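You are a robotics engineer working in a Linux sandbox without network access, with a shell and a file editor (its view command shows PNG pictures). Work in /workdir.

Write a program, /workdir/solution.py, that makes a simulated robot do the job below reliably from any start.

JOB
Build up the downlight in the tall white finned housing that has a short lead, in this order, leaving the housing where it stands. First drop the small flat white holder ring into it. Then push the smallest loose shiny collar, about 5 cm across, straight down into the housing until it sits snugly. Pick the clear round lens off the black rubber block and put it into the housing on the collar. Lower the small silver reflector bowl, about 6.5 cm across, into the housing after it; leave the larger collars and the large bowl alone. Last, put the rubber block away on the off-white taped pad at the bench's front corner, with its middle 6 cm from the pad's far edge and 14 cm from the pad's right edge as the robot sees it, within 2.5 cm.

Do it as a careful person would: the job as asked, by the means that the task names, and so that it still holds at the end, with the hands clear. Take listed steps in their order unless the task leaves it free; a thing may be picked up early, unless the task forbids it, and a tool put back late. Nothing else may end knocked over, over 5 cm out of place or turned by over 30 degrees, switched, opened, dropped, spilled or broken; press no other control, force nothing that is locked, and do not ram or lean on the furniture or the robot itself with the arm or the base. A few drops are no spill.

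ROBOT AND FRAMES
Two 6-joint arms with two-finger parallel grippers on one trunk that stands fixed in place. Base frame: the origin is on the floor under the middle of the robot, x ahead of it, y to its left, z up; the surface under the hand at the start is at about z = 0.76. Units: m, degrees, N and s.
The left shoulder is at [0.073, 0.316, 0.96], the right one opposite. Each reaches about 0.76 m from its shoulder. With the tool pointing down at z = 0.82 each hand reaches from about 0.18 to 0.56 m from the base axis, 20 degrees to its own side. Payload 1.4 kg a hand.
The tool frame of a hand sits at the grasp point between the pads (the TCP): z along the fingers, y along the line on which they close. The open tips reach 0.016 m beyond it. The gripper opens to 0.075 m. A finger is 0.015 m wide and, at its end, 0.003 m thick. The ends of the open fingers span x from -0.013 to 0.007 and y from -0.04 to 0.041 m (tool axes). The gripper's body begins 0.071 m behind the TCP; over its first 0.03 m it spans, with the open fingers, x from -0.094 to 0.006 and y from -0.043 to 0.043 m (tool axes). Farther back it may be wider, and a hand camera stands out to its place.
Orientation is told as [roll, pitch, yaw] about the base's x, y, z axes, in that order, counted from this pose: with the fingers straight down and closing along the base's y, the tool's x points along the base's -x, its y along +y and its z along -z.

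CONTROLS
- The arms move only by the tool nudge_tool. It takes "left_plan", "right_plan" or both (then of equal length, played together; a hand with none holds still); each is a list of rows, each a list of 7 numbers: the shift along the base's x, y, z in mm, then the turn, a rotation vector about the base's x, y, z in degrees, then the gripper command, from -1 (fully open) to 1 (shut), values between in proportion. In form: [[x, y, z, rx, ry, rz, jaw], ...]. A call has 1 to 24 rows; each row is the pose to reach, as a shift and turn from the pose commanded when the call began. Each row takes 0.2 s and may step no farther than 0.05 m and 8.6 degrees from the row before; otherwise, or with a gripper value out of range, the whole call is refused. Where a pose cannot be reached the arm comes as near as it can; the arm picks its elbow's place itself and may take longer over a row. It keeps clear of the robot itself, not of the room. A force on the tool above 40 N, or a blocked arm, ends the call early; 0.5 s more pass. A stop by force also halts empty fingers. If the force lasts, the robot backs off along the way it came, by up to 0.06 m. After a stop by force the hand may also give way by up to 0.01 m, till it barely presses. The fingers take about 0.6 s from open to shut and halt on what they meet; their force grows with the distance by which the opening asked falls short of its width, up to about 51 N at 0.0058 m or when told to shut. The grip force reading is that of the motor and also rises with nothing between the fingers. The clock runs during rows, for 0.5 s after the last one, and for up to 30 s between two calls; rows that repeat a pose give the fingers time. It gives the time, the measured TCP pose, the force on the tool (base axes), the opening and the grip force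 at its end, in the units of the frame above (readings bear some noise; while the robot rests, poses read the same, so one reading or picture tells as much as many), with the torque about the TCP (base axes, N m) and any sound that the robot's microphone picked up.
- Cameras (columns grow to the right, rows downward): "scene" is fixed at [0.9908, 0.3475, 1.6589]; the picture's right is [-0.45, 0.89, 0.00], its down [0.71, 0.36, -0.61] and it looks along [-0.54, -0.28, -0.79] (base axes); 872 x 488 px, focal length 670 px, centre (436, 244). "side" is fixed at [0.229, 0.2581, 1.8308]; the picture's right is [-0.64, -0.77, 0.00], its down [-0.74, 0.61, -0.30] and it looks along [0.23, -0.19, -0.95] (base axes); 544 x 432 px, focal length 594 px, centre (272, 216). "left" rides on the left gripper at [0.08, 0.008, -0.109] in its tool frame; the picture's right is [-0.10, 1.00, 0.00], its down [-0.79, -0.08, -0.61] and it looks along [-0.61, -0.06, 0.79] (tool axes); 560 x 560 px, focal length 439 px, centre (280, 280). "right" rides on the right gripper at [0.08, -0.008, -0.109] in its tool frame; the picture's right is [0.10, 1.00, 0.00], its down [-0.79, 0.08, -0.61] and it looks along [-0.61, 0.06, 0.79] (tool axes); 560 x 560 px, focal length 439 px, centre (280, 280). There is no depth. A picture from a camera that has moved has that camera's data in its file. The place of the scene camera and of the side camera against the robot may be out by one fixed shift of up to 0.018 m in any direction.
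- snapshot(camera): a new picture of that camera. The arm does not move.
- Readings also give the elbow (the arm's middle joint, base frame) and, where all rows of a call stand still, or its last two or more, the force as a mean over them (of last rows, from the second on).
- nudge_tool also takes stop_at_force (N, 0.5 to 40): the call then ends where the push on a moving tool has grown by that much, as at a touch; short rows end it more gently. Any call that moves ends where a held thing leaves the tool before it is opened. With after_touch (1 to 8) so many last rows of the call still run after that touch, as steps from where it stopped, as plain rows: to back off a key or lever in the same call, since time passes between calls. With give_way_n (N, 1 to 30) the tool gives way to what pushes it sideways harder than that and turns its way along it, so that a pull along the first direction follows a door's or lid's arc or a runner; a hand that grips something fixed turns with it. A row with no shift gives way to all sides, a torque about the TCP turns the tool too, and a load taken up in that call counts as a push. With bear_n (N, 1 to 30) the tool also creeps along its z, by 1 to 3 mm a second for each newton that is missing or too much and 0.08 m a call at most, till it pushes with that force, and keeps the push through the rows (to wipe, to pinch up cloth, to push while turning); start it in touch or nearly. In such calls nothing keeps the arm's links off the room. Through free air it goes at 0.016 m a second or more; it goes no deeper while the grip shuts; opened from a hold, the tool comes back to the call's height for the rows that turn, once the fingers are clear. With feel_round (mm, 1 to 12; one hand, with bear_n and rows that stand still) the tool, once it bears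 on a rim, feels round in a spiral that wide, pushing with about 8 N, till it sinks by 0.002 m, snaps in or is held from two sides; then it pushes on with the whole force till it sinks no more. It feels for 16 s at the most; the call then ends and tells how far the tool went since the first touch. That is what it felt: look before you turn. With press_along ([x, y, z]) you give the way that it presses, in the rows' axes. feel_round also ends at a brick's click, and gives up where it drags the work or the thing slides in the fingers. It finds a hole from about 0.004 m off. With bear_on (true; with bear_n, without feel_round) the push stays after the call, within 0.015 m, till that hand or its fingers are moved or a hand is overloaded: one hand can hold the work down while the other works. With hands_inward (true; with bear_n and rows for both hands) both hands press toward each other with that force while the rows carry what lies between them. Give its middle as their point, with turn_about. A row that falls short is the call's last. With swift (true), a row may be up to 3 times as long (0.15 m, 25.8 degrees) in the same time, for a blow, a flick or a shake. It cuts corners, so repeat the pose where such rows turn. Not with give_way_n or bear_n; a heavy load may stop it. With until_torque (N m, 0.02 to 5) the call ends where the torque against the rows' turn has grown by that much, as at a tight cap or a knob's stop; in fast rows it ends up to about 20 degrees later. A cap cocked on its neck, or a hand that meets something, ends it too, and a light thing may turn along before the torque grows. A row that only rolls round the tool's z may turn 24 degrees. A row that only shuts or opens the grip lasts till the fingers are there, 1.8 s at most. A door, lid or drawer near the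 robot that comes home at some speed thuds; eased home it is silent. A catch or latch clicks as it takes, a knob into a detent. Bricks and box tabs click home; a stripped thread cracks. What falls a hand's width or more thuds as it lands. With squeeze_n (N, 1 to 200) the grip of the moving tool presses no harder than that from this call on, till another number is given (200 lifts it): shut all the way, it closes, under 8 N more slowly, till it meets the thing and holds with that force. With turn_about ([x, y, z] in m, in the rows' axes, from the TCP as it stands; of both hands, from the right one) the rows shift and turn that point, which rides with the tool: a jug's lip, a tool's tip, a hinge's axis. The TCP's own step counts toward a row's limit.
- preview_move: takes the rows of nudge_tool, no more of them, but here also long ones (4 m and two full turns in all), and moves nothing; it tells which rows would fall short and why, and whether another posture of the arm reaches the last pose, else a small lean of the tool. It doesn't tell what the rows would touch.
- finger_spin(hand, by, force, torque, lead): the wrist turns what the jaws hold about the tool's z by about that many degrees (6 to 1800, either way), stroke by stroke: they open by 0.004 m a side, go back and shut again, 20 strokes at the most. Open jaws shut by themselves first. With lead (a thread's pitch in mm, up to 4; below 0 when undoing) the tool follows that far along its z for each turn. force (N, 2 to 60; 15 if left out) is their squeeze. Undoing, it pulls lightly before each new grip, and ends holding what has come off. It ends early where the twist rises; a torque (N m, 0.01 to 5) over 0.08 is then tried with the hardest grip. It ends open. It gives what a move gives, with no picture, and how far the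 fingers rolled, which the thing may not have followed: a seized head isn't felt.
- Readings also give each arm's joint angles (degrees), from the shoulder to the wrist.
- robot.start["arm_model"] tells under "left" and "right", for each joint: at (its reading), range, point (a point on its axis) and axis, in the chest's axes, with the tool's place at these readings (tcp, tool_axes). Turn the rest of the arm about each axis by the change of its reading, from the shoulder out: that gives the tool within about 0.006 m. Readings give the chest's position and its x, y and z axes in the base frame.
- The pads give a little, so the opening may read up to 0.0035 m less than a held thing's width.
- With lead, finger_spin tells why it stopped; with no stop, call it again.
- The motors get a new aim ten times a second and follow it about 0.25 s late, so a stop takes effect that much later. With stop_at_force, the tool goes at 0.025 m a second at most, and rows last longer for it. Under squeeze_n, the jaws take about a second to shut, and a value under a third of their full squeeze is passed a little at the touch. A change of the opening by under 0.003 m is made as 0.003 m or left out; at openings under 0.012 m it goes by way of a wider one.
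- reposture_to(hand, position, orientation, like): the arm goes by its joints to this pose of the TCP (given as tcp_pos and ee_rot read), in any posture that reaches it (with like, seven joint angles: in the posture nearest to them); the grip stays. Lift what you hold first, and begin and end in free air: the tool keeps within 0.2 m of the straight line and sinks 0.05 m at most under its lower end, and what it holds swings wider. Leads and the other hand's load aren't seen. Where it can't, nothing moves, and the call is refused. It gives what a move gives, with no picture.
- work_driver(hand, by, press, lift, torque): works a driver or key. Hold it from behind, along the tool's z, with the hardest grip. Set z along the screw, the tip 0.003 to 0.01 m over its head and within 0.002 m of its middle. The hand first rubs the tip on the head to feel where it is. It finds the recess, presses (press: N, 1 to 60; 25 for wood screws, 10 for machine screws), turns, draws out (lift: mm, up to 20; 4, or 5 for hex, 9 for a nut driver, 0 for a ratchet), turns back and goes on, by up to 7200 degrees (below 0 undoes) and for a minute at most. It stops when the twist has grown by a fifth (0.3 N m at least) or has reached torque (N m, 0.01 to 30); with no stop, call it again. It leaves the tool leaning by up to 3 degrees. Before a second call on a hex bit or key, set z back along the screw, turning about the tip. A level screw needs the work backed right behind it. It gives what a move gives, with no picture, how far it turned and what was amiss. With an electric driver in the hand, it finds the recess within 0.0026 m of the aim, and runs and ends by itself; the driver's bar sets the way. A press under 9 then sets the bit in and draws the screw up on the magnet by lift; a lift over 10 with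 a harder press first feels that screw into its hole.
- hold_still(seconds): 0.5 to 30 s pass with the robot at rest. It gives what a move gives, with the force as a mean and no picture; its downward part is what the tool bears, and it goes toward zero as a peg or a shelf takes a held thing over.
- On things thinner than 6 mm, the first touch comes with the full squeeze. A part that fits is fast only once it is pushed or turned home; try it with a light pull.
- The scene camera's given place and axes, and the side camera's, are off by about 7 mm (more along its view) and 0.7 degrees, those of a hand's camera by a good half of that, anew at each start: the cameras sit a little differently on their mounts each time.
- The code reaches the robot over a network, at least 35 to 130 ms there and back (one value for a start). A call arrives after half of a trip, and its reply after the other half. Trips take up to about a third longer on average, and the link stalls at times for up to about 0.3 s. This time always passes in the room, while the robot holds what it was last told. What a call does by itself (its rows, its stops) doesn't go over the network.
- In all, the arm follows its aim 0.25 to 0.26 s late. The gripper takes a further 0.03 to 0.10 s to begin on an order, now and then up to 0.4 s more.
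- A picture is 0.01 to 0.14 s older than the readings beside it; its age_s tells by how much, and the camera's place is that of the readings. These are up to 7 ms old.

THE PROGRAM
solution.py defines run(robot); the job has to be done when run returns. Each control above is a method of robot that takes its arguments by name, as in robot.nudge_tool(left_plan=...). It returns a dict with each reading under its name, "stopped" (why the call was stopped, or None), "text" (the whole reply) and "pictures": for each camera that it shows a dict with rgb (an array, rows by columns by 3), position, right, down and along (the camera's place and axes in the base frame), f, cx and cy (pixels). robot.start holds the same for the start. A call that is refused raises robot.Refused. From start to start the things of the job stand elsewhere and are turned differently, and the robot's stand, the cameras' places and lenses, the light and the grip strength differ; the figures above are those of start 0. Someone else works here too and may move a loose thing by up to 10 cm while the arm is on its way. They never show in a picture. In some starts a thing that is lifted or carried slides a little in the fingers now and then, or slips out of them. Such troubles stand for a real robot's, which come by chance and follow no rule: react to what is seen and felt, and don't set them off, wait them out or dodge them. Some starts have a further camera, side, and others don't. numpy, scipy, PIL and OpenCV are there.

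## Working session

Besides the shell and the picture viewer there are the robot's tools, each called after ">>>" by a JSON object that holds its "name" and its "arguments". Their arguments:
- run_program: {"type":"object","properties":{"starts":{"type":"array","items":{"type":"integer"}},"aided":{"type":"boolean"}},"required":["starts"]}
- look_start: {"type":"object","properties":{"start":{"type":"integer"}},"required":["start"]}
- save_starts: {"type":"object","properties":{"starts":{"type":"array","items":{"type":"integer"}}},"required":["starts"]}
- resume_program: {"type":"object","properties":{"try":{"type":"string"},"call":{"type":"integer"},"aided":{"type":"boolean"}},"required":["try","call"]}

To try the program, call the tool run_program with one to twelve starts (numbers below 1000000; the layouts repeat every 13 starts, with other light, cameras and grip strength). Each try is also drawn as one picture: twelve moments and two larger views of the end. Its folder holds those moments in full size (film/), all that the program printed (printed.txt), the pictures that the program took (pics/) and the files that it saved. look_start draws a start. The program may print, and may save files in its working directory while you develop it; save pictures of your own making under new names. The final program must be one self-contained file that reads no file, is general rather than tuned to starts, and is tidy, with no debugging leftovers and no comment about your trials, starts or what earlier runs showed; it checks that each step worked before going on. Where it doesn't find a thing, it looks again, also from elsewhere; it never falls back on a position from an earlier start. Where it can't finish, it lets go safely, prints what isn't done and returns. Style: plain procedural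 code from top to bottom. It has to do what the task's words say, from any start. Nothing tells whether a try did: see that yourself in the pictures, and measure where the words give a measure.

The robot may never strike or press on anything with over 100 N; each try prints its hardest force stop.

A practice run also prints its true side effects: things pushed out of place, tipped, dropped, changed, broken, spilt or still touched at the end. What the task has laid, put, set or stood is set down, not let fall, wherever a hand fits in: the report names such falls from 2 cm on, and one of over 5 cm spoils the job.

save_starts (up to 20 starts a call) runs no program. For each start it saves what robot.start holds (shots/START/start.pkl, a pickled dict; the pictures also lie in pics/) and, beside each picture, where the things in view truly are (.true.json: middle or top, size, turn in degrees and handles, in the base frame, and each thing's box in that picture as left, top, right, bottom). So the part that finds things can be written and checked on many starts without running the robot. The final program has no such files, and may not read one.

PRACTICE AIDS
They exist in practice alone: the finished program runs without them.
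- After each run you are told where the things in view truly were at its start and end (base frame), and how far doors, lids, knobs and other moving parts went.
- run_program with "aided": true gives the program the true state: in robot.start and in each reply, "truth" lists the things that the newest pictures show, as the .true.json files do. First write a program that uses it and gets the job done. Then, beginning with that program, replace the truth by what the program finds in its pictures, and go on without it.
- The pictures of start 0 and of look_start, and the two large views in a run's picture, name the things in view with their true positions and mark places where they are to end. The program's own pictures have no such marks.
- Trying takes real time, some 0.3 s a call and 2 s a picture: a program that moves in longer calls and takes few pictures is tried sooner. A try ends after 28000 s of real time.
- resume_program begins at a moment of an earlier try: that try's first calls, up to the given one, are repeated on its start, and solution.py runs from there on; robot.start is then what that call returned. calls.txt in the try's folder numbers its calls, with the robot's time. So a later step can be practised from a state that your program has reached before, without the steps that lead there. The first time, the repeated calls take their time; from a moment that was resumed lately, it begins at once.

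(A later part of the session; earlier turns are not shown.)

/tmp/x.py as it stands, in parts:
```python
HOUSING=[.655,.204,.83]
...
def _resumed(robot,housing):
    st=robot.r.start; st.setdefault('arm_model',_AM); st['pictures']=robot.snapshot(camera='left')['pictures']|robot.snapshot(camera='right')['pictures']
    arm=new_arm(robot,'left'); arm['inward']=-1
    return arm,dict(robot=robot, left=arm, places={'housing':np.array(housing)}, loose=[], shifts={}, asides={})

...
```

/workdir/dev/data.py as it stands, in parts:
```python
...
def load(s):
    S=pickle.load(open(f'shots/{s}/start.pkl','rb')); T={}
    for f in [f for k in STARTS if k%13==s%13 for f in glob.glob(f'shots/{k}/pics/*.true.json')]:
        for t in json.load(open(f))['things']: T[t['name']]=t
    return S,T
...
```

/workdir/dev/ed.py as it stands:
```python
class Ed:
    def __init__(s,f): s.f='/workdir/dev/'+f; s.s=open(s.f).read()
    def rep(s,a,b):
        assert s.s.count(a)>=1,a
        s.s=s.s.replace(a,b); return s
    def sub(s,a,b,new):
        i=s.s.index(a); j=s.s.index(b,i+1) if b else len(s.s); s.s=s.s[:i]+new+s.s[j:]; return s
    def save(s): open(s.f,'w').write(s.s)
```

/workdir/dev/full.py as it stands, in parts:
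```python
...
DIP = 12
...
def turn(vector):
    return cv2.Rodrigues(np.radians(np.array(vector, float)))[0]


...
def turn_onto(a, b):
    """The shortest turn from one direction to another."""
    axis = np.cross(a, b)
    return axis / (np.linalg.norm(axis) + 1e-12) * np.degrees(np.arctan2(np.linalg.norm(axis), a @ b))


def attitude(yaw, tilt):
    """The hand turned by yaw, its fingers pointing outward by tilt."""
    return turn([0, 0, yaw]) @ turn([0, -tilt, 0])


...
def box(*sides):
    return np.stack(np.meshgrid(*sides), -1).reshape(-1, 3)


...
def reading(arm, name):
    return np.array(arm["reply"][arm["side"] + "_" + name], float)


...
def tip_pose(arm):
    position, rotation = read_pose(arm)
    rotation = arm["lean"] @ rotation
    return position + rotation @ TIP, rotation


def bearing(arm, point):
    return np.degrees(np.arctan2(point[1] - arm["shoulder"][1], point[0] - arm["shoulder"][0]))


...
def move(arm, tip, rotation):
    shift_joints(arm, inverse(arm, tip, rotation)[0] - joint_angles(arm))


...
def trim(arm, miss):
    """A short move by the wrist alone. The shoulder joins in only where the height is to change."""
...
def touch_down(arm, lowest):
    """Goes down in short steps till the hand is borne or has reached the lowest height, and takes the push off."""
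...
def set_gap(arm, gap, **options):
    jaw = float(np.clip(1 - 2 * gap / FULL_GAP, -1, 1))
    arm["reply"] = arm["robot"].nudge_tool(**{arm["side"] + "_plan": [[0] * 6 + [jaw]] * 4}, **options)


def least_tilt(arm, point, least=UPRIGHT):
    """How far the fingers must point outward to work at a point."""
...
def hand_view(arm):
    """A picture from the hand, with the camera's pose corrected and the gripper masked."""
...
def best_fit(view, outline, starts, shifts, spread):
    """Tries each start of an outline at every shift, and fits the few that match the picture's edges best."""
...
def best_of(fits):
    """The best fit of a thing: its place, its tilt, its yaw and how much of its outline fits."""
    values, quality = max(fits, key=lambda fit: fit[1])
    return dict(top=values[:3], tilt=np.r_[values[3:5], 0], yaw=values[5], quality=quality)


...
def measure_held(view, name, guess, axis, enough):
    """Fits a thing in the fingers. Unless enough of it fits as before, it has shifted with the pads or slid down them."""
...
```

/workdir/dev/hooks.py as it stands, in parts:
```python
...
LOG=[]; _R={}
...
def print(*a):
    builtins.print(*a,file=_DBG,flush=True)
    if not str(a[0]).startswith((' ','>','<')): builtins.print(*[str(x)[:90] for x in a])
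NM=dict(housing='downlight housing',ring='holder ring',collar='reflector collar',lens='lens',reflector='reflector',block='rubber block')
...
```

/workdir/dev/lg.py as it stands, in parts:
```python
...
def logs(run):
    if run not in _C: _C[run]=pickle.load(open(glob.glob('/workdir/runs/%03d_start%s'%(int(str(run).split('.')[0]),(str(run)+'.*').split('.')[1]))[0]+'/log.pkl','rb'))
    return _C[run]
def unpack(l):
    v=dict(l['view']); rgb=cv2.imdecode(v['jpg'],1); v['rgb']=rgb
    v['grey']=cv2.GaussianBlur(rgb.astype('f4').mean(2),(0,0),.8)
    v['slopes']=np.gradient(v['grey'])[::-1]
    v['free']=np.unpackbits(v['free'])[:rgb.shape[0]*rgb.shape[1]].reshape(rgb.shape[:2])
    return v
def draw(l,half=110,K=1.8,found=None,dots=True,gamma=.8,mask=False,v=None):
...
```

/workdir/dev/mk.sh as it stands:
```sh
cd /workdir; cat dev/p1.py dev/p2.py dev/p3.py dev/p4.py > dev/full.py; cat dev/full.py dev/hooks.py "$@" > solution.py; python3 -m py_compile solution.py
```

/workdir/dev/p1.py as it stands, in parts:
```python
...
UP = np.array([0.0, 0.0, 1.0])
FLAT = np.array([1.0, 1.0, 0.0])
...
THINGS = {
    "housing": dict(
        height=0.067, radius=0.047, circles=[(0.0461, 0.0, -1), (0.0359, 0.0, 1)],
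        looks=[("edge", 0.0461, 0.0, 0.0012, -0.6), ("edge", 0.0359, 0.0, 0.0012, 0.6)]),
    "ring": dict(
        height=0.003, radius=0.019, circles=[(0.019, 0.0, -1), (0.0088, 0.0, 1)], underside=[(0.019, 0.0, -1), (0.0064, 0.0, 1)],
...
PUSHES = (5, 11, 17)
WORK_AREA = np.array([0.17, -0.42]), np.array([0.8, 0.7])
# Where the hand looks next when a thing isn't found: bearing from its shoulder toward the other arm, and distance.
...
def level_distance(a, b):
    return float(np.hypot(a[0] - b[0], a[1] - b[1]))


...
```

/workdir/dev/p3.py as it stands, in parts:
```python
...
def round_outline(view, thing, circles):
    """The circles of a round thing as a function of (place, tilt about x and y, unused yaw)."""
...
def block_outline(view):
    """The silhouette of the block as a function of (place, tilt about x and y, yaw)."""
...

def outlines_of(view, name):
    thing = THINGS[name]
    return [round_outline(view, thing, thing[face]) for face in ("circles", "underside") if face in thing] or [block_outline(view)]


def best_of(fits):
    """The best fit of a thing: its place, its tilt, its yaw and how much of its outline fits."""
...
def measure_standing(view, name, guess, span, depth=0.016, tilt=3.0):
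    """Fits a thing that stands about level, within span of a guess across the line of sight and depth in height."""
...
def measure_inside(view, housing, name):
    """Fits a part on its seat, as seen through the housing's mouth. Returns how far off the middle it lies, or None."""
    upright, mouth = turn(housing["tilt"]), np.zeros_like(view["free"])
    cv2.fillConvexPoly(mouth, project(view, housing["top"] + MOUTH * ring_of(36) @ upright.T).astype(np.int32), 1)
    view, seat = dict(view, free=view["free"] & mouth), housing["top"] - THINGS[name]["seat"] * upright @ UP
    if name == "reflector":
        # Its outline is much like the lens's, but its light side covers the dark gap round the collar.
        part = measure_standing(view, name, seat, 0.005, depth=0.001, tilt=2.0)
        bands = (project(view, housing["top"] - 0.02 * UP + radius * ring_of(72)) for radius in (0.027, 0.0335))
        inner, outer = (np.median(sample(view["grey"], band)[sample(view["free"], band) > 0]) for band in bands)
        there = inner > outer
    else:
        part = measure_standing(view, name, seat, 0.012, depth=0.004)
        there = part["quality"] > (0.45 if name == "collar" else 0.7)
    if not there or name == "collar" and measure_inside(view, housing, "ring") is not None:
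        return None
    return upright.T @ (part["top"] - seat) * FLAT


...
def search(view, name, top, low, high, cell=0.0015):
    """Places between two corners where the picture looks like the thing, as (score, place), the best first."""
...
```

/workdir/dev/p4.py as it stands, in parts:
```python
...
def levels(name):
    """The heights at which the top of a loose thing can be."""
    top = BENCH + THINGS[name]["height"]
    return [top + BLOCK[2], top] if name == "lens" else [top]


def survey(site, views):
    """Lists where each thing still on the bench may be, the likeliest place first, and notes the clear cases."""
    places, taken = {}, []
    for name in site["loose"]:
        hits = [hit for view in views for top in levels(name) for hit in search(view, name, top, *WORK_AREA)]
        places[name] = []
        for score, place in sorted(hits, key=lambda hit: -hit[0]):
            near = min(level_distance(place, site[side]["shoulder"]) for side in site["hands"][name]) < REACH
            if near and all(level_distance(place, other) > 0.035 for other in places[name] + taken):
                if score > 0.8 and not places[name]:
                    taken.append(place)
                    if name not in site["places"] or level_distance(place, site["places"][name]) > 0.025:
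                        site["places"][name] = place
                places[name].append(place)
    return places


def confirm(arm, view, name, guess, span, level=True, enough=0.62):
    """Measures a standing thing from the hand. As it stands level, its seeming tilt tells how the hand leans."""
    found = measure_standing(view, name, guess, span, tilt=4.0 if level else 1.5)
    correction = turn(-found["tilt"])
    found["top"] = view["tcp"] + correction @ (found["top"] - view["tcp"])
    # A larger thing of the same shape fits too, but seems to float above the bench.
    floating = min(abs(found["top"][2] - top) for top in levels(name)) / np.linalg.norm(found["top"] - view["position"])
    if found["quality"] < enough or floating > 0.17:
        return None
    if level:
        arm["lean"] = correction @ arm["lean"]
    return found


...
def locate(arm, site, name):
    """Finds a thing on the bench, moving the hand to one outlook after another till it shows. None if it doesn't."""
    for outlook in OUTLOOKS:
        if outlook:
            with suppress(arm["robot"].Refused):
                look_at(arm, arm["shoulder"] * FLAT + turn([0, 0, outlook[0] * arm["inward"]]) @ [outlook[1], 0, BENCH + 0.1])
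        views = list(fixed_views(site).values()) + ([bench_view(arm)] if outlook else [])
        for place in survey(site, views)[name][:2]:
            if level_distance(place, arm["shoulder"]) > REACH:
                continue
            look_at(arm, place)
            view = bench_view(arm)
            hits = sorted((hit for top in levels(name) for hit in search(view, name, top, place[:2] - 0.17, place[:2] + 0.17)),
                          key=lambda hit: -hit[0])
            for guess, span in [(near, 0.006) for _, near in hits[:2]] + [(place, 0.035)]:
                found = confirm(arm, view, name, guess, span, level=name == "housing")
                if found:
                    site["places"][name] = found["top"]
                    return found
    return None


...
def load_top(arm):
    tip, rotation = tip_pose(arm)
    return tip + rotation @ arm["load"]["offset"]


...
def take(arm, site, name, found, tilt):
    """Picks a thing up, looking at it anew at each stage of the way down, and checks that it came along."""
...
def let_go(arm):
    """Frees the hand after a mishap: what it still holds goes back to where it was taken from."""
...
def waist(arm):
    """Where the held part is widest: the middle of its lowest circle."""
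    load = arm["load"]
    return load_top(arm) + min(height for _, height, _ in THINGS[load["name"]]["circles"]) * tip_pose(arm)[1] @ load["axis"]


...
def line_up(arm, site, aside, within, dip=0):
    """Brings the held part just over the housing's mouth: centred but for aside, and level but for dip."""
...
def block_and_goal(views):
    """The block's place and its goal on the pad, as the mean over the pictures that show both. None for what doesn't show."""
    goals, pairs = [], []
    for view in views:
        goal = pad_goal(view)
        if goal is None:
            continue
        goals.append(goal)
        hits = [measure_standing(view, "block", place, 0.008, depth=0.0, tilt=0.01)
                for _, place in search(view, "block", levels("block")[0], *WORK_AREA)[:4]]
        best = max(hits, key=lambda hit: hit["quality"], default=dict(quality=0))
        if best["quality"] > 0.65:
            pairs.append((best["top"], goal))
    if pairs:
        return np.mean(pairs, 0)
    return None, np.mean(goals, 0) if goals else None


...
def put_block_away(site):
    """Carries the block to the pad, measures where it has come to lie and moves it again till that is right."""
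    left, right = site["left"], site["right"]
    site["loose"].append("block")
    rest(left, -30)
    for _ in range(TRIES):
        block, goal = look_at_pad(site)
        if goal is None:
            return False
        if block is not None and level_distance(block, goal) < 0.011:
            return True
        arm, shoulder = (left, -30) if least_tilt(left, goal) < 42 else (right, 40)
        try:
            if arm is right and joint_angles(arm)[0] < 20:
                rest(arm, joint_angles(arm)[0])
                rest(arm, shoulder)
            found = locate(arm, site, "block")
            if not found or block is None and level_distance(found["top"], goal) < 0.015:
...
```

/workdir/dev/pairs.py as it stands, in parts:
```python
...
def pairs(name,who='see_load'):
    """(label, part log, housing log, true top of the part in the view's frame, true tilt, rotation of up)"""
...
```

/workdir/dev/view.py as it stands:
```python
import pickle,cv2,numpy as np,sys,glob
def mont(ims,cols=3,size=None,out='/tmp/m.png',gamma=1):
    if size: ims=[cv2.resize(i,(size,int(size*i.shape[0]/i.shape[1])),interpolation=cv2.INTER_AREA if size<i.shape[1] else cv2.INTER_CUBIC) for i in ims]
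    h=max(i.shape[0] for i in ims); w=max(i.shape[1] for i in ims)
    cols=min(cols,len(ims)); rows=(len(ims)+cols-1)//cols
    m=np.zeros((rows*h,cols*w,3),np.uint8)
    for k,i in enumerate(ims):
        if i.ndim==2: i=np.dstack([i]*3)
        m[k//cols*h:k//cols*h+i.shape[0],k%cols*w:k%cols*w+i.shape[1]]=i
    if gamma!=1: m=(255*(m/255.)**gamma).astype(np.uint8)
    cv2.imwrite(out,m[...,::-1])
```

```bash
cd /workdir/dev && for i in 1 2 3 4; do cp p$i.py p${i}_v9.py; done; python3 - <<'E'
from ed import Ed
e=Ed('p1.py')
e.rep('WORK_AREA = np.array([0.17, -0.42])','WORK_AREA = np.array([0.2, -0.42])')
e.save()
e=Ed('p3.py')
e.rep('''def outlines_of(view, name):
    thing = THINGS[name]
    return [round_outline(view, thing, thing[face]) for face in ("circles", "underside") if face in thing] or [block_outline(view)]
''','''def outlines_of(view, name):
    if name == "block":
        return [block_outline(view)]
    thing = THINGS[name]
    return [round_outline(view, thing, thing[face]) for face in ("circles", "underside") if face in thing]
''')
e.rep('''        there = part["quality"] > (0.45 if name == "collar" else 0.7)
    if not there or name == "collar" and measure_inside(view, housing, "ring") is not None:
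        return None
    return upright.T @ (part["top"] - seat) * FLAT
''','''        there = part["quality"] > (0.7 if name == "lens" else 0.45)
    if there and name == "collar":
        # The bare ring has edges that pass for the collar's.
        ring = housing["top"] - THINGS["ring"]["seat"] * upright @ UP
        there = measure_standing(view, "ring", ring, 0.012, depth=0.004)["quality"] < 0.66
    return upright.T @ (part["top"] - seat) * FLAT if there else None
''')
e.save()
e=Ed('p4.py')
e.rep('''def survey(site, views):''','''def sightings(view, name, low, high):
    """Places between two corners where a loose thing seems to stand, as (score, place), the best first."""
    hits = [hit for top in levels(name) for hit in search(view, name, top, low, high)]
    if name == "block":
        # Much else is as dark as the block, so its outline has to decide.
        depth, tilt = (0.016, 1.5) if "tcp" in view else (0.0, 0.01)
        fits = [measure_standing(view, name, place, 0.015, depth, tilt) for _, place in hits[:8]]
        hits = [(fit["quality"], fit["top"]) for fit in fits if fit["quality"] > 0.55]
    return sorted(hits, key=lambda hit: -hit[0])


def survey(site, views):''')
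e.rep('''        hits = [hit for view in views for top in levels(name) for hit in search(view, name, top, *WORK_AREA)]
''','''        hits = [hit for view in views for hit in sightings(view, name, *WORK_AREA)]
''')
e.rep('''            hits = sorted((hit for top in levels(name) for hit in search(view, name, top, place[:2] - 0.17, place[:2] + 0.17)),
                          key=lambda hit: -hit[0])
''','''            hits = sightings(view, name, np.maximum(place[:2] - 0.17, WORK_AREA[0]), place[:2] + 0.17)
''')
e.rep('''    if found["quality"] < enough or floating > 0.17:''','''    if found["quality"] < (0.75 if name == "block" else enough) or floating > 0.17:''')
e.rep('''        hits = [measure_standing(view, "block", place, 0.008, depth=0.0, tilt=0.01)
                for _, place in search(view, "block", levels("block")[0], *WORK_AREA)[:4]]
        best = max(hits, key=lambda hit: hit["quality"], default=dict(quality=0))
        if best["quality"] > 0.65:
            pairs.append((best["top"], goal))
''','''        hits = sightings(view, "block", *WORK_AREA)
        if hits and hits[0][0] > 0.72:
            pairs.append((hits[0][1], goal))
''')
e.rep('level_distance(block, goal) < 0.011','level_distance(block, goal) < 0.015')
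e.save()
E
grep -n "def \|0.015" /workdir/dev/p4.py | sed -n '/block_and_goal/,$p'; sed -n '/^def search/,/^def pad/p' p3.py | head -5
```

```text
441:def block_and_goal(views):
457:def look_at_pad(site):
470:def put_block_away(site):
479:        if block is not None and level_distance(block, goal) < 0.015:
487:            if not found or block is None and level_distance(found["top"], goal) < 0.015:
505:def run(robot):
def search(view, name, top, low, high, cell=0.0015):
    """Places between two corners where the picture looks like the thing, as (score, place), the best first."""
    size, layers, total = tuple(int(n) for n in (np.subtract(high, low) / cell)), {}, 0
    fineness = cell * view["f"] / (view["position"][2] - top)
    grey = cv2.GaussianBlur(view["grey"], (0, 0), max(0.1, 0.3 * fineness))
```

```bash
cd /workdir && sh dev/mk.sh && cat > dev/t24.py <<'E'
import sys,time; sys.path.insert(0,'/workdir/dev')
from lg import *
import os
T=[];F=[];E=[];t0=time.time();n=0
for d in sorted(glob.glob('runs/05[0-3]_start*')):
    if not os.path.exists(d+'/log.pkl'): continue
    L=pickle.load(open(d+'/log.pkl','rb')); seen=set()
    for i,l in enumerate(L):
        if l['tag'].startswith('block_and_goal') and l['view']['id'] not in seen and l['truth'] and 'rubber block' in l['truth'] and 'tcp' not in l['view']:
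            seen.add(l['view']['id']); v=unpack(l); t=np.array(l['truth']['rubber block']['centre']); n+=1
            hits=sightings(v,'block',*WORK_AREA); lab=d[6:8]+'.'+d.split('start')[1]+':%d'%i
            T.append((round(float(max([q for q,p in hits if level_distance(p,t)<.04]+[0])),2),lab))
            f=max([(q,tuple(p)) for q,p in hits if level_distance(p,t)>=.04]+[(0,(0,0,0))])
            F.append((round(float(f[0]),2),lab,np.round(f[1][:2],2).tolist()))
print(n,(time.time()-t0)/n); print(sorted(T)[:16]); print(sorted(F)[-8:])
E
python3 dev/t24.py
```

```text
108 0.5777678180623937
[(0.0, '50.35:66'), (0.6, '53.102:132'), (0.6, '53.102:83'), (0.62, '53.102:119'), (0.64, '53.101:72'), (0.68, '50.36:93'), (0.69, '51.58:67'), (0.69, '53.102:165'), (0.72, '51.46:67'), (0.76, '51.45:85'), (0.76, '53.110:61'), (0.78, '53.100:83'), (0.79, '50.30:78'), (0.8, '53.101:68'), (0.8, '53.104:80'), (0.81, '50.31:70')]
[(0.61, '51.45:76', [0.23, 0.46]), (0.62, '53.102:136', [0.32, 0.58]), (0.62, '53.102:87', [0.31, 0.6]), (0.64, '53.102:169', [0.31, 0.6]), (0.67, '51.41:84', [0.23, -0.33]), (0.69, '51.41:71', [0.23, -0.33]), (0.71, '51.58:54', [0.22, 0.0]), (0.71, '51.58:67', [0.22, 0.0])]
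```

```bash
cd /workdir && cat > dev/t25.py <<'E'
import sys,time; sys.path.insert(0,'/workdir/dev')
from lg import *
ims=[]
for s in sys.argv[1].split():
    r,i=s.split(':'); l=logs(r)[int(i)]; v=unpack(l); t=np.array(l['truth']['rubber block']['centre'])
    hits=search(v,'block',.784,*WORK_AREA)
    near=[p for q,p in hits if level_distance(p,t)<.04]
    f=measure_standing(v,'block',near[0] if near else np.r_[t[:2],.784],.015,0.,.01)
    l['lab']=s; ims.append(draw(l,half=45,K=3.3,found=f,v=v))
mont(ims,cols=4)
E
python3 dev/t25.py "50.35:66 53.102:132 53.101:72 50.36:93 51.58:67 51.46:67 51.45:85 53.110:61"
```

```text
(no output)
```

View /tmp/m.png

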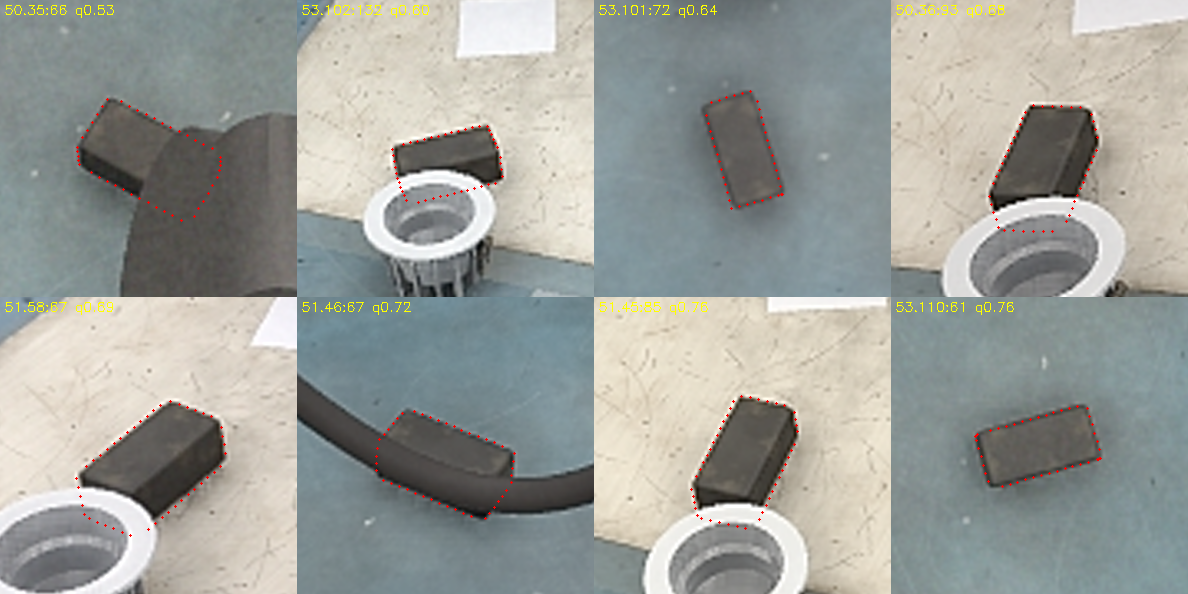

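```bash
cd /workdir/dev && python3 - <<'E'
from ed import Ed
e=Ed('p4.py')
e.rep('''        hits = sightings(view, "block", *WORK_AREA)
        if hits and hits[0][0] > 0.72:
            pairs.append((hits[0][1], goal))
''','''        # Nothing else on the pad is dark, so less of the block has to show there.
        hits = [place for score, place in sightings(view, "block", *WORK_AREA)
                if score > 0.75 or level_distance(place, goal) < 0.04]
        if hits:
            pairs.append((hits[0], goal))
''')
e.save()
E
cd /workdir; python3 - <<'E'
import pickle
L=pickle.load(open('runs/053_start109/log.pkl','rb'))
print(L[82]['truth']['reflector']); print(L[85]['truth']['reflector']); print(L[85]['truth']['downlight housing'])
E
cat > dev/x16.py <<'E'

def _run(robot):
    arm,site=_resumed(robot,HOUSING); P=builtins.print
    site.update(hands={n:['left'] for n in THINGS},loose=['housing','reflector'],shifts={'scene':np.zeros(3)},aside=np.zeros(3))
    set_gap(arm,0.075); locate(arm,site,'housing')
    for _ in range(3):
        try:
            found=locate(arm,site,'reflector')
            take(arm,site,'reflector',found,max(least_tilt(arm,site['places']['housing']),least_tilt(arm,found['top']))); break
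        except RuntimeError: let_go(arm)
    outward = turn([0, 0, bearing(arm, site["places"]["housing"])])[:, 0]; aside=.0025*outward; load=arm['load']
    for k in range(N):
        line_up(arm,site,aside,.0015,DIP); rim=site['places']['housing']
        for _ in range(3):
            if waist(arm)[2] > rim[2] + 0.0075:
                trim(arm, rim + 0.0065 * UP + aside - waist(arm))
        trim(arm, (rim - 0.004 * aside / np.linalg.norm(aside) - waist(arm)) * FLAT)
        for _ in range(2):
            if waist(arm)[2] > rim[2] - 0.008:
                trim(arm, (rim[2] - 0.011 - waist(arm)[2]) * UP)
        if waist(arm)[2] > rim[2] - 0.007: P(k,'miss'); continue
        for err in (0,5,10,-5,0):
            facing = tip_pose(arm)[1]
            level = turn(turn_onto(facing @ load["axis"], attitude(bearing(arm,rim),err)@UP)) @ facing
            seat = rim - THINGS[load["name"]]["seat"] * UP - level @ load["offset"]
            move(arm, seat + 0.014 * UP, level)
            view=hand_view(arm); view['rim']=rim; view['axis']=tip_pose(arm)[1]@load['axis']; view['outward']=outward
            f=measure_held(view,'reflector',load_top(arm),view['axis'],1.0); T=_R['T']
            P(k,err,len(LOG)-1,np.round(f['tilt'][:2]),round(f['quality'],2),T['reflector']['tilt'],T['reflector']['foot_top_z'],reading(arm,'finger_gap'))
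        move(arm,tip_pose(arm)[0]*FLAT+(site['places']['housing'][2]+.03)*UP,tip_pose(arm)[1])
E
(echo "HOUSING=[.598,.131,.835];N=4"; cat dev/xr.py dev/x16.py) > /tmp/x.py; sh dev/mk.sh /tmp/x.py
```

```text
{'name': 'reflector', 'centre': [0.598, 0.132, 0.853], 'size': [0.069, 0.066, 0.033], 'yaw': -101.0, 'tilt': 11, 'foot_top_z': [0.83, 0.876]}
{'name': 'reflector', 'centre': [0.598, 0.132, 0.804], 'size': [0.069, 0.066, 0.033], 'yaw': -98.0, 'tilt': 14, 'foot_top_z': [0.778, 0.83]}
{'name': 'downlight housing', 'centre': [0.601, 0.132, 0.794], 'size': [0.093, 0.093, 0.068], 'yaw': -65.0, 'tilt': 0, 'foot_top_z': [0.76, 0.828]}
```

>>> {"name": "resume_program", "arguments": {"try": "053_start109", "call": 133, "aided": true}}

```text
start 109: the program ran to its end; ended at 224 s after 133 calls; force stops 0; side effects: reflector is still touched; picture: runs/054_start109/film.png
truly, at the start (base frame, m): holder ring middle [0.516, 0.435, 0.762], turned -82.0 degrees; downlight housing middle [0.598, 0.131, 0.794], turned -64.0 degrees; reflector collar middle [0.41, 0.09, 0.774], turned -90.0 degrees; first housing mouth top [0.598, 0.131, 0.775], turned -56.0 degrees; lens middle [0.39, 0.19, 0.785], turned -90.0 degrees; reflector middle [0.43, 0.29, 0.776], turned -90.0 degrees; rubber block middle [0.39, 0.19, 0.772], turned -90.0 degrees; taped work pad top [0.384, -0.132, 0.762], turned -90.0 degrees; right driver bit middle [0.375, -0.255, 0.917], turned to -0.0 degrees (shut 0.0, open 360.0); right torque collar middle [0.375, -0.255, 0.971], turned to 60.0 degrees (shut 0.0, open 200.0); tape roll middle [0.499, -0.318, 0.786], turned -90.0 degrees; LED test bulb middle [0.417, -0.451, 0.69], turned 0.0 degrees; right start lever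 middle [0.388, -0.276, 1.057], turned to -0.0 degrees (shut 0.0, open 4.0); rail light plug middle [0.554, -0.461, 0.701], turned 180.0 degrees; electric screwdriver middle [0.376, -0.255, 1.085], turned -60.0 degrees; tissue paper middle [0.314, -0.165, 0.762], its own corners [[0.274, -0.146, 0.762], [0.295, -0.205, 0.762], [0.353, -0.183, 0.762], [0.332, -0.125, 0.762]], 100% lying open
truly, at the end (base frame, m): holder ring middle [0.6, 0.132, 0.778], turned -115.0 degrees; downlight housing middle [0.602, 0.131, 0.794], turned -63.0 degrees; reflector collar middle [0.601, 0.133, 0.79], turned -75.0 degrees; first housing mouth top [0.602, 0.131, 0.775], turned -55.0 degrees; lens middle [0.601, 0.13, 0.805], turned -101.0 degrees; reflector middle [0.601, 0.131, 0.859], turned -106.0 degrees; rubber block middle [0.39, 0.19, 0.772], turned -90.0 degrees; taped work pad top [0.384, -0.132, 0.762], turned -90.0 degrees; downlight lead middle [0.557, 0.111, 0.764]; lead connector middle [0.518, 0.111, 0.763], turned -95.0 degrees; right driver bit middle [0.375, -0.255, 0.917], turned to -0.0 degrees (shut 0.0, open 360.0); right torque collar middle [0.375, -0.255, 0.971], turned to 60.0 degrees (shut 0.0, open 200.0); tape roll middle [0.499, -0.318, 0.786], turned -90.0 degrees; screw bag middle [0.672, -0.011, 0.784]; screw middle [0.615, -0.012, 0.762], turned 106.0 degrees; LED test bulb middle [0.417, -0.451, 0.69], turned 0.0 degrees
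truly, parts that move: right driver bit turns from 0 (shut) to 360 (open) degrees: -0 at the start, -0 to -0 on the way, -0 at the end; right torque collar turns from 0 (shut) to 200 (open) degrees: 60 at the start, 60 to 60 on the way, 60 at the end; right start lever turns from 0 (shut) to 4 (open) degrees: -0 at the start, -0 to -0 on the way, -0 at the end
0 0 15 [-1.  0.] 0.31 1 [0.808, 0.843] 0.0307
0 5 16 [-2. -5.] 0.38 6 [0.805, 0.845] 0.0307
0 10 17 [-3. -9.] 0.31 10 [0.803, 0.847] 0.0307
0 -5 18 [-0.  1.] 0.26 1 [0.804, 0.839] 0.0307
0 0 19 [-0. -0.] 0.35 1 [0.812, 0.847] 0.0307
1 0 34 [ 0. -0.] 0.29 1 [0.806, 0.84] 0.0314
1 5 35 [-2. -4.] 0.35 4 [0.808, 0.846] 0.0314
1 10 36 [-3. -8.] 0.38 8 [0.801, 0.843] 0.0314
1 -5 37 [-0. -0.] 0.33 1 [0.807, 0.841] 0.0314
1 0 38 [-0.  1.] 0.4 1 [0.808, 0.842] 0.0314
2 0 43 [-2.  0.] 0.36 1 [0.806, 0.84] 0.0317
2 5 44 [-2. -4.] 0.26 5 [0.802, 0.841] 0.0317
2 10 45 [ -2. -11.] 0.28 10 [0.8, 0.844] 0.0317
2 -5 46 [-1. -0.] 0.33 0 [0.805, 0.839] 0.0317
2 0 47 [-1. -1.] 0.34 1 [0.805, 0.84] 0.0318
3 0 62 [-1. -1.] 0.24 1 [0.8, 0.834] 0.0323
3 5 63 [-2. -4.] 0.36 3 [0.806, 0.843] 0.0323
3 10 64 [-2. -9.] 0.37 8 [0.8, 0.844] 0.0323
3 -5 65 [-2. -3.] 0.38 0 [0.806, 0.84] 0.0323
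3 0 66 [-1. -2.] 0.43 0 [0.807, 0.841] 0.0323
calls 133 pics 51 real 159 s cpu 6
```

```bash
cd /workdir && python3 dev/lg.py "54.109:15,16,17,43,45,64" "dict(half=150,K=1.4,cols=3,dots=True,mask=True)"
```

```text
(no output)
```

View /tmp/m.png

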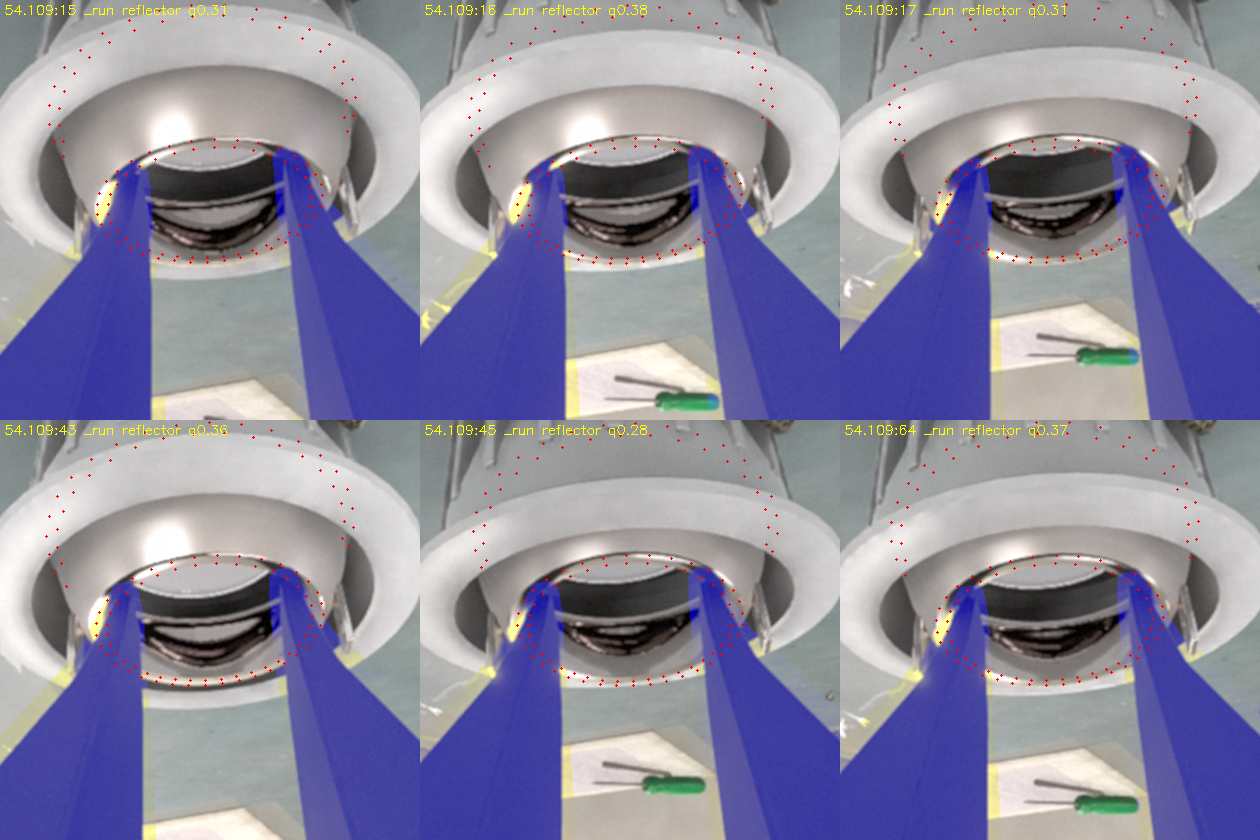

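```bash
cd /workdir && cat > dev/t26.py <<'E'
import sys,time; sys.path.insert(0,'/workdir/dev')
from lg import *
def measure_dipped(view, guess, axis):
    thing, closing = THINGS["reflector"], view["tool"][:, 1]
    outline = round_outline(view, thing, [circle for circle in thing["circles"] if circle[1] == 0])
    starts = [np.r_[guess, turn_onto(UP, turn(angle * closing) @ axis)[:2], 0] for angle in (0, -3, 3, -6, 6, -9, 9, -12, 12)]
    shifts = box(np.arange(-2, 3), np.arange(-4, 5), [0]) @ [closing, UP, UP] * 0.001
    return best_of([best_fit(view, outline, starts, shifts, np.diag([0.0015, 0.0015, 0.002, 3, 3, 1]))])
ims=[]
for run in sys.argv[1:]:
  for i,l in enumerate(logs(run)):
    if l['tag']=='_run reflector':
        v=unpack(l); g,ax=l['args'][:2]; o=v['outward']; c=v['tool'][:,1]; out=[]
        for e in (0,8,-6):
            f=measure_dipped(v,g+.004*np.radians(e)*o,turn(e*c)@ax); a=turn(f['tilt'])@UP
            out.append('%5.1f %5.1f z%5.1f q%.2f'%(-np.degrees(a@o),np.degrees(a@np.cross(UP,o)),(f['top'][2]-v['rim'][2])*1e3,f['quality']))
        t=l['truth']['reflector']
        print(i,'true',t['tilt'],'z %.1f'%((np.mean(t['foot_top_z'])+.0085-.828)*1e3),'bel %.1f'%-np.degrees(ax@o),' | '.join(out))
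E
python3 dev/t26.py 54.109
```

```text
15 true 1 z 6.0 bel -0.1   0.6   1.7 z  5.4 q0.58 |  -5.1   2.4 z  2.3 q0.58 |  -4.9  -0.1 z  3.2 q0.62
16 true 6 z 5.5 bel 4.4   5.6   0.9 z  6.0 q0.78 |   7.6   1.1 z  5.1 q0.67 |   7.1   2.7 z  5.5 q0.65
17 true 10 z 5.5 bel 9.1   9.9  -0.5 z  6.6 q0.64 |   5.3   0.2 z  3.2 q0.55 |  11.5   1.2 z  6.2 q0.62
18 true 1 z 2.0 bel -1.3   3.4   0.6 z  0.7 q0.59 |   3.8   1.0 z  0.3 q0.56 |   2.0  -1.0 z  0.3 q0.67
19 true 1 z 10.0 bel 0.4   1.7  -1.6 z 10.8 q0.61 |   4.0   0.3 z  9.2 q0.64 |  -5.8   2.4 z  7.2 q0.53
34 true 1 z 3.5 bel 0.3   6.1  -3.1 z  3.5 q0.57 |   2.2  -0.0 z  1.6 q0.59 |   9.0  -2.4 z  4.9 q0.54
35 true 4 z 7.5 bel 5.0   4.6   1.2 z  8.0 q0.59 |   5.3  -0.2 z  7.6 q0.57 |   6.0  -2.4 z  8.5 q0.65
36 true 8 z 2.5 bel 9.0   9.4  -2.2 z  4.6 q0.57 |  10.2  -0.3 z  3.2 q0.64 |   1.5  -0.2 z  0.7 q0.48
37 true 1 z 4.5 bel 1.2   3.6   0.7 z  5.7 q0.62 |   3.8   0.4 z  5.3 q0.67 |   3.5   0.5 z  5.9 q0.66
38 true 1 z 5.5 bel -0.0  -0.4  -0.3 z  7.3 q0.69 |  -5.7   0.2 z  4.1 q0.52 |  -7.6   1.0 z  4.5 q0.60
43 true 1 z 3.5 bel 0.0   0.3   1.7 z  4.6 q0.68 |   1.2  -1.0 z  3.2 q0.55 |   3.5   0.7 z  4.9 q0.58
44 true 5 z 2.0 bel 4.4   6.6   0.2 z  4.3 q0.67 |   5.2   0.0 z  3.4 q0.66 |   6.5   0.2 z  4.4 q0.65
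45 true 10 z 2.5 bel 9.5  11.9  -1.7 z  5.1 q0.68 |  10.4   0.2 z  4.5 q0.68 |   8.3   0.7 z  4.2 q0.56
46 true 0 z 2.5 bel -0.1   0.1  -0.5 z  2.1 q0.61 |   0.2  -0.1 z  1.7 q0.63 |   1.8   0.6 z  2.2 q0.56
47 true 1 z 3.0 bel 0.5   0.8   0.9 z  5.9 q0.64 |   2.5   0.2 z  4.6 q0.57 |   1.9  -0.2 z  5.6 q0.60
62 true 1 z -2.5 bel 2.0 -11.7   0.1 z  4.7 q0.47 | -14.9   0.1 z  3.9 q0.59 |  16.4  -0.1 z  3.0 q0.43
63 true 3 z 5.0 bel 4.3   3.8   0.5 z  8.3 q0.60 |   4.5   0.7 z  7.7 q0.59 |   3.7   0.5 z  8.4 q0.62
64 true 8 z 2.5 bel 9.7   9.1  -0.9 z  4.5 q0.75 |  10.1   0.5 z  4.1 q0.68 |   9.7   0.2 z  4.4 q0.65
65 true 0 z 3.5 bel 2.3   2.9   1.0 z  3.1 q0.67 |   3.1   1.0 z  2.8 q0.69 |   2.8   1.0 z  3.3 q0.67
66 true 0 z 4.5 bel 1.4   2.2   0.5 z  6.7 q0.74 |   1.8   0.0 z  5.3 q0.68 |   3.1  -0.5 z  6.4 q0.63
```

```bash
cd /workdir && cat > dev/x17.py <<'E'

def _run(robot):
    arm,site=_resumed(robot,HOUSING); P=builtins.print
    site.update(hands={n:['left'] for n in THINGS},loose=['housing','reflector'],shifts={'scene':np.zeros(3)},aside=np.zeros(3))
    set_gap(arm,0.075); locate(arm,site,'housing')
    for _ in range(3):
        try:
            found=locate(arm,site,'reflector')
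            take(arm,site,'reflector',found,max(least_tilt(arm,site['places']['housing']),least_tilt(arm,found['top']))); break
        except RuntimeError: let_go(arm)
    outward = turn([0, 0, bearing(arm, site["places"]["housing"])])[:, 0]; aside=.0025*outward; load=arm['load']
    def st():
        arm['robot'].snapshot(camera='left'); T=_R['T']; r=T['reflector']
        return '(%.0f,%.0f) t%d bot %.0f'%(*((np.array(r['centre'])-T[NM['housing']]['centre'])[:2]*1e3),r['tilt'],r['foot_top_z'][0]*1e3)
    for err,pull in CASES:
        for _ in range(3):
            line_up(arm,site,aside,.0015,DIP); rim=site['places']['housing']
            for _ in range(3):
                if waist(arm)[2] > rim[2] + 0.0075:
                    trim(arm, rim + 0.0065 * UP + aside - waist(arm))
            trim(arm, (rim - 0.004 * aside / np.linalg.norm(aside) - waist(arm)) * FLAT)
            for _ in range(2):
                if waist(arm)[2] > rim[2] - 0.008:
                    trim(arm, (rim[2] - 0.011 - waist(arm)[2]) * UP)
            if waist(arm)[2] <= rim[2] - 0.007: break
            P('miss')
        facing = tip_pose(arm)[1]
        level = turn(turn_onto(facing @ load["axis"], attitude(bearing(arm,rim),err)@UP)) @ facing
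        seat = rim - THINGS[load["name"]]["seat"] * UP - level @ load["offset"] - pull*outward/1e3
        move(arm, seat + 0.014 * UP, level); a=st()
        trim(arm, seat + 0.002 * UP - tip_pose(arm)[0])
        touch_down(arm, seat[2] - 0.006)
        P(err,pull,a,'->',st(),'dz %.1f'%((tip_pose(arm)[0][2]-seat[2])*1e3),reading(arm,'finger_gap'),_R['T'][NM['housing']]['centre'][:2])
        move(arm,tip_pose(arm)[0]*FLAT+(site['places']['housing'][2]+.03)*UP,tip_pose(arm)[1])
E
(echo "HOUSING=[.598,.131,.835];CASES=[(0,0),(0,3),(10,3),(10,0),(10,3),(14,4),(6,0),(0,4),(10,-2),(10,2)]"; cat dev/xr.py dev/x17.py) > /tmp/x.py; sh dev/mk.sh /tmp/x.py
```

```text
(no output)
```

>>> {"name": "resume_program", "arguments": {"try": "053_start109", "call": 133, "aided": true}}

```text
start 109: the program crashed; ended at 325 s after 261 calls; force stops 0; side effects: none; picture: runs/055_start109/film.png
truly, at the start (base frame, m): holder ring middle [0.516, 0.435, 0.762], turned -82.0 degrees; downlight housing middle [0.598, 0.131, 0.794], turned -64.0 degrees; reflector collar middle [0.41, 0.09, 0.774], turned -90.0 degrees; first housing mouth top [0.598, 0.131, 0.775], turned -56.0 degrees; lens middle [0.39, 0.19, 0.785], turned -90.0 degrees; reflector middle [0.43, 0.29, 0.776], turned -90.0 degrees; rubber block middle [0.39, 0.19, 0.772], turned -90.0 degrees; taped work pad top [0.384, -0.132, 0.762], turned -90.0 degrees; right driver bit middle [0.375, -0.255, 0.917], turned to -0.0 degrees (shut 0.0, open 360.0); right torque collar middle [0.375, -0.255, 0.971], turned to 60.0 degrees (shut 0.0, open 200.0); tape roll middle [0.499, -0.318, 0.786], turned -90.0 degrees; LED test bulb middle [0.417, -0.451, 0.69], turned 0.0 degrees; right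 start lever middle [0.388, -0.276, 1.057], turned to -0.0 degrees (shut 0.0, open 4.0); rail light plug middle [0.554, -0.461, 0.701], turned 180.0 degrees; electric screwdriver middle [0.376, -0.255, 1.085], turned -60.0 degrees; tissue paper middle [0.314, -0.165, 0.762], its own corners [[0.274, -0.146, 0.762], [0.295, -0.205, 0.762], [0.353, -0.183, 0.762], [0.332, -0.125, 0.762]], 100% lying open
truly, at the end (base frame, m): holder ring middle [0.594, 0.122, 0.778], turned -120.0 degrees; downlight housing middle [0.6, 0.123, 0.794], turned -67.0 degrees; reflector collar middle [0.593, 0.125, 0.79], turned -77.0 degrees; first housing mouth top [0.6, 0.123, 0.775], turned -59.0 degrees; lens middle [0.617, 0.117, 0.796], turned -110.0 degrees; reflector middle [0.6, 0.121, 0.812], turned -156.0 degrees; rubber block middle [0.39, 0.19, 0.772], turned -90.0 degrees; taped work pad top [0.384, -0.132, 0.762], turned -90.0 degrees; lead connector middle [0.514, 0.107, 0.763], turned -95.0 degrees; right driver bit middle [0.375, -0.255, 0.917], turned to -0.0 degrees (shut 0.0, open 360.0); right torque collar middle [0.375, -0.255, 0.971], turned to 60.0 degrees (shut 0.0, open 200.0); tape roll middle [0.499, -0.318, 0.786], turned -90.0 degrees; screw bag middle [0.672, -0.011, 0.784]; screw middle [0.615, -0.012, 0.762], turned 106.0 degrees; screw middle [0.607, -0.013, 0.762], turned -78.0 degrees; screw middle [0.608, -0.017, 0.766], turned -58.0 degrees
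truly, parts that move: right driver bit turns from 0 (shut) to 360 (open) degrees: -0 at the start, -0 to -0 on the way, -0 at the end; right torque collar turns from 0 (shut) to 200 (open) degrees: 60 at the start, 60 to 60 on the way, 60 at the end; right start lever turns from 0 (shut) to 4 (open) degrees: -0 at the start, -0 to -0 on the way, -0 at the end
0 0 (0,0) t0 bot 808 -> (0,0) t2 bot 794 dz 0.7 0.0315 [0.597, 0.131]
0 3 (0,1) t1 bot 810 -> (0,0) t1 bot 795 dz -0.0 0.0318 [0.599, 0.129]
miss
10 3 (-1,1) t10 bot 801 -> (-2,1) t10 bot 790 dz 1.9 0.0318 [0.596, 0.123]
miss
miss
10 0 (-1,-1) t9 bot 800 -> (-2,0) t9 bot 791 dz 1.8 0.0322 [0.597, 0.124]
10 3 (-1,0) t11 bot 800 -> (-1,0) t10 bot 792 dz 2.6 0.0333 [0.597, 0.124]
14 4 (-3,0) t16 bot 796 -> (-3,0) t15 bot 790 dz 5.1 0.0336 [0.598, 0.124]
miss
miss
6 0 (-2,0) t12 bot 795 -> (-3,1) t10 bot 790 dz 4.2 0.0346 [0.6, 0.123]
0 4 (-3,1) t12 bot 795 -> (-1,0) t11 bot 790 dz 3.9 0.0347 [0.599, 0.123]
calls 261 pics 66 real 340 s cpu 8
Traceback (most recent call last):
  File "solution.py", line 1288, in run
    try: _run(_Count(robot))
         ~~~~^^^^^^^^^^^^^^^
  File "solution.py", line 1316, in _run
    line_up(arm,site,aside,.0015,DIP); rim=site['places']['housing']
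    ~~~~~~~^^^^^^^^^^^^^^^^^^^^^^^^^^
  File "solution.py", line 1252, in g
    try: r=f(*a,**k)
           ~^^^^^^^^
  File "solution.py", line 932, in line_up
    see_load(arm, view)
    ~~~~~~~~^^^^^^^^^^^
  File "solution.py", line 806, in see_load
    raise RuntimeError(f"the {load['name']} is no longer in the fingers")
RuntimeError: the reflector is no longer in the fingers
```

```bash
cd /workdir && python3 - <<'E'
import glob,re
for d in sorted(glob.glob('runs/05[0-3]_start*')):
    L=open(d+'/dbg.txt').read().split('\n'); o=[]; on=False
    for i,l in enumerate(L):
        if "> take ['reflector'" in l: on=True; o.append('| tilt'+l.split(',')[1].split(']')[0])
        if '> put_block_away' in l: on=False
        if not on: continue
        m=re.search(r'gap (\d+\.\d)/',l); t=re.search(r'bot (\d+) t(\d+)',l)
        if 'gap>41' in l: o.append('grip '+m.group(1))
        if '> sink_close' in l:
            for k in range(i,0,-1):
                mm=re.search(r'gap (\d+\.\d)/',L[k])
                if mm: o.append('poke '+mm.group(1)); break
        if 'move<sink_close' in l and t: o.append('level %s t%s'%(m.group(1),t.group(2)))
        if 'gap>20' in l and t and 'release' in L[i-2]: o.append('rel bot%s t%s'%t.groups())
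    print(d[5:],*o)
E
```

```text
050_start29 | tilt 23 grip 32.2 poke 32.3 level 32.3 t0 rel bot794 t2
050_start30 | tilt 29 grip 32.7 poke 33.0 level 33.3 t0 rel bot795 t0
050_start31 | tilt 23 grip 32.1 poke 33.6 level 33.6 t1 rel bot795 t1
050_start34 | tilt 25 grip 33.6 poke 33.6 poke 33.6 level 33.6 t3 rel bot795 t2
050_start35 | tilt 25 grip 30.8 poke 30.8 level 31.0 t0 rel bot795 t1
050_start36 | tilt 23 grip 33.3 poke 33.5 level 33.7 t0 rel bot796 t0
051_start37 | tilt 23 grip 32.1 poke 32.3 level 32.3 t1 rel bot794 t1
051_start38 | tilt 23 grip 31.4 poke 31.4 level 31.5 t1 rel bot795 t1
051_start40 | tilt 23 grip 31.5 poke 31.6 level 31.8 t2 rel bot794 t2
051_start41 | tilt 23 grip 30.3 poke 30.6 level 30.6 t2 rel bot795 t1
051_start45 | tilt 33 | tilt 33 grip 33.5 poke 33.7 level 33.7 t2 rel bot794 t2
051_start46 | tilt 31 grip 33.8 poke 33.8 level 33.8 t1 rel bot795 t1
051_start52 | tilt 31 grip 31.3 poke 31.3 level 31.3 t0 rel bot795 t1
051_start58 | tilt 33 grip 31.3 poke 31.6 level 31.6 t0 rel bot795 t1
052_start52
053_start100 | tilt 25 grip 30.4 poke 30.6 level 30.8 t0 rel bot795 t0
053_start101 | tilt 23 grip 33.3 poke 33.4 level 33.4 t0 rel bot795 t1
053_start102 | tilt 23 grip 35.0 | tilt 23 grip 31.8 poke 31.8 level 32.0 t0 rel bot795 t1
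053_start103 | tilt 23 grip 31.5 poke 31.7 poke 31.7 level 32.0 t1 rel bot794 t2
053_start104 | tilt 31 | tilt 33 grip 31.0 poke 31.3 level 31.3 t0 rel bot795 t1
053_start105 | tilt 23 grip 32.2 poke 32.3 level 32.5 t1 rel bot795 t1
053_start106 | tilt 23 grip 34.6 poke 34.6 level 34.1 t2 rel bot795 t1
053_start107 | tilt 23 grip 31.0 poke 31.2 level 31.4 t1 rel bot795 t1
053_start108 | tilt 29 grip 31.4 poke 31.8 level 31.8 t1 rel bot795 t1
053_start109 | tilt 23 grip 41.4 | tilt 25 grip 31.4 poke 31.7 poke 31.8 poke 33.3 level 34.1 t11 rel bot778 t14
053_start110 | tilt 33 grip 32.0 poke 32.4 level 33.1 t1 rel bot795 t0
053_start111
```

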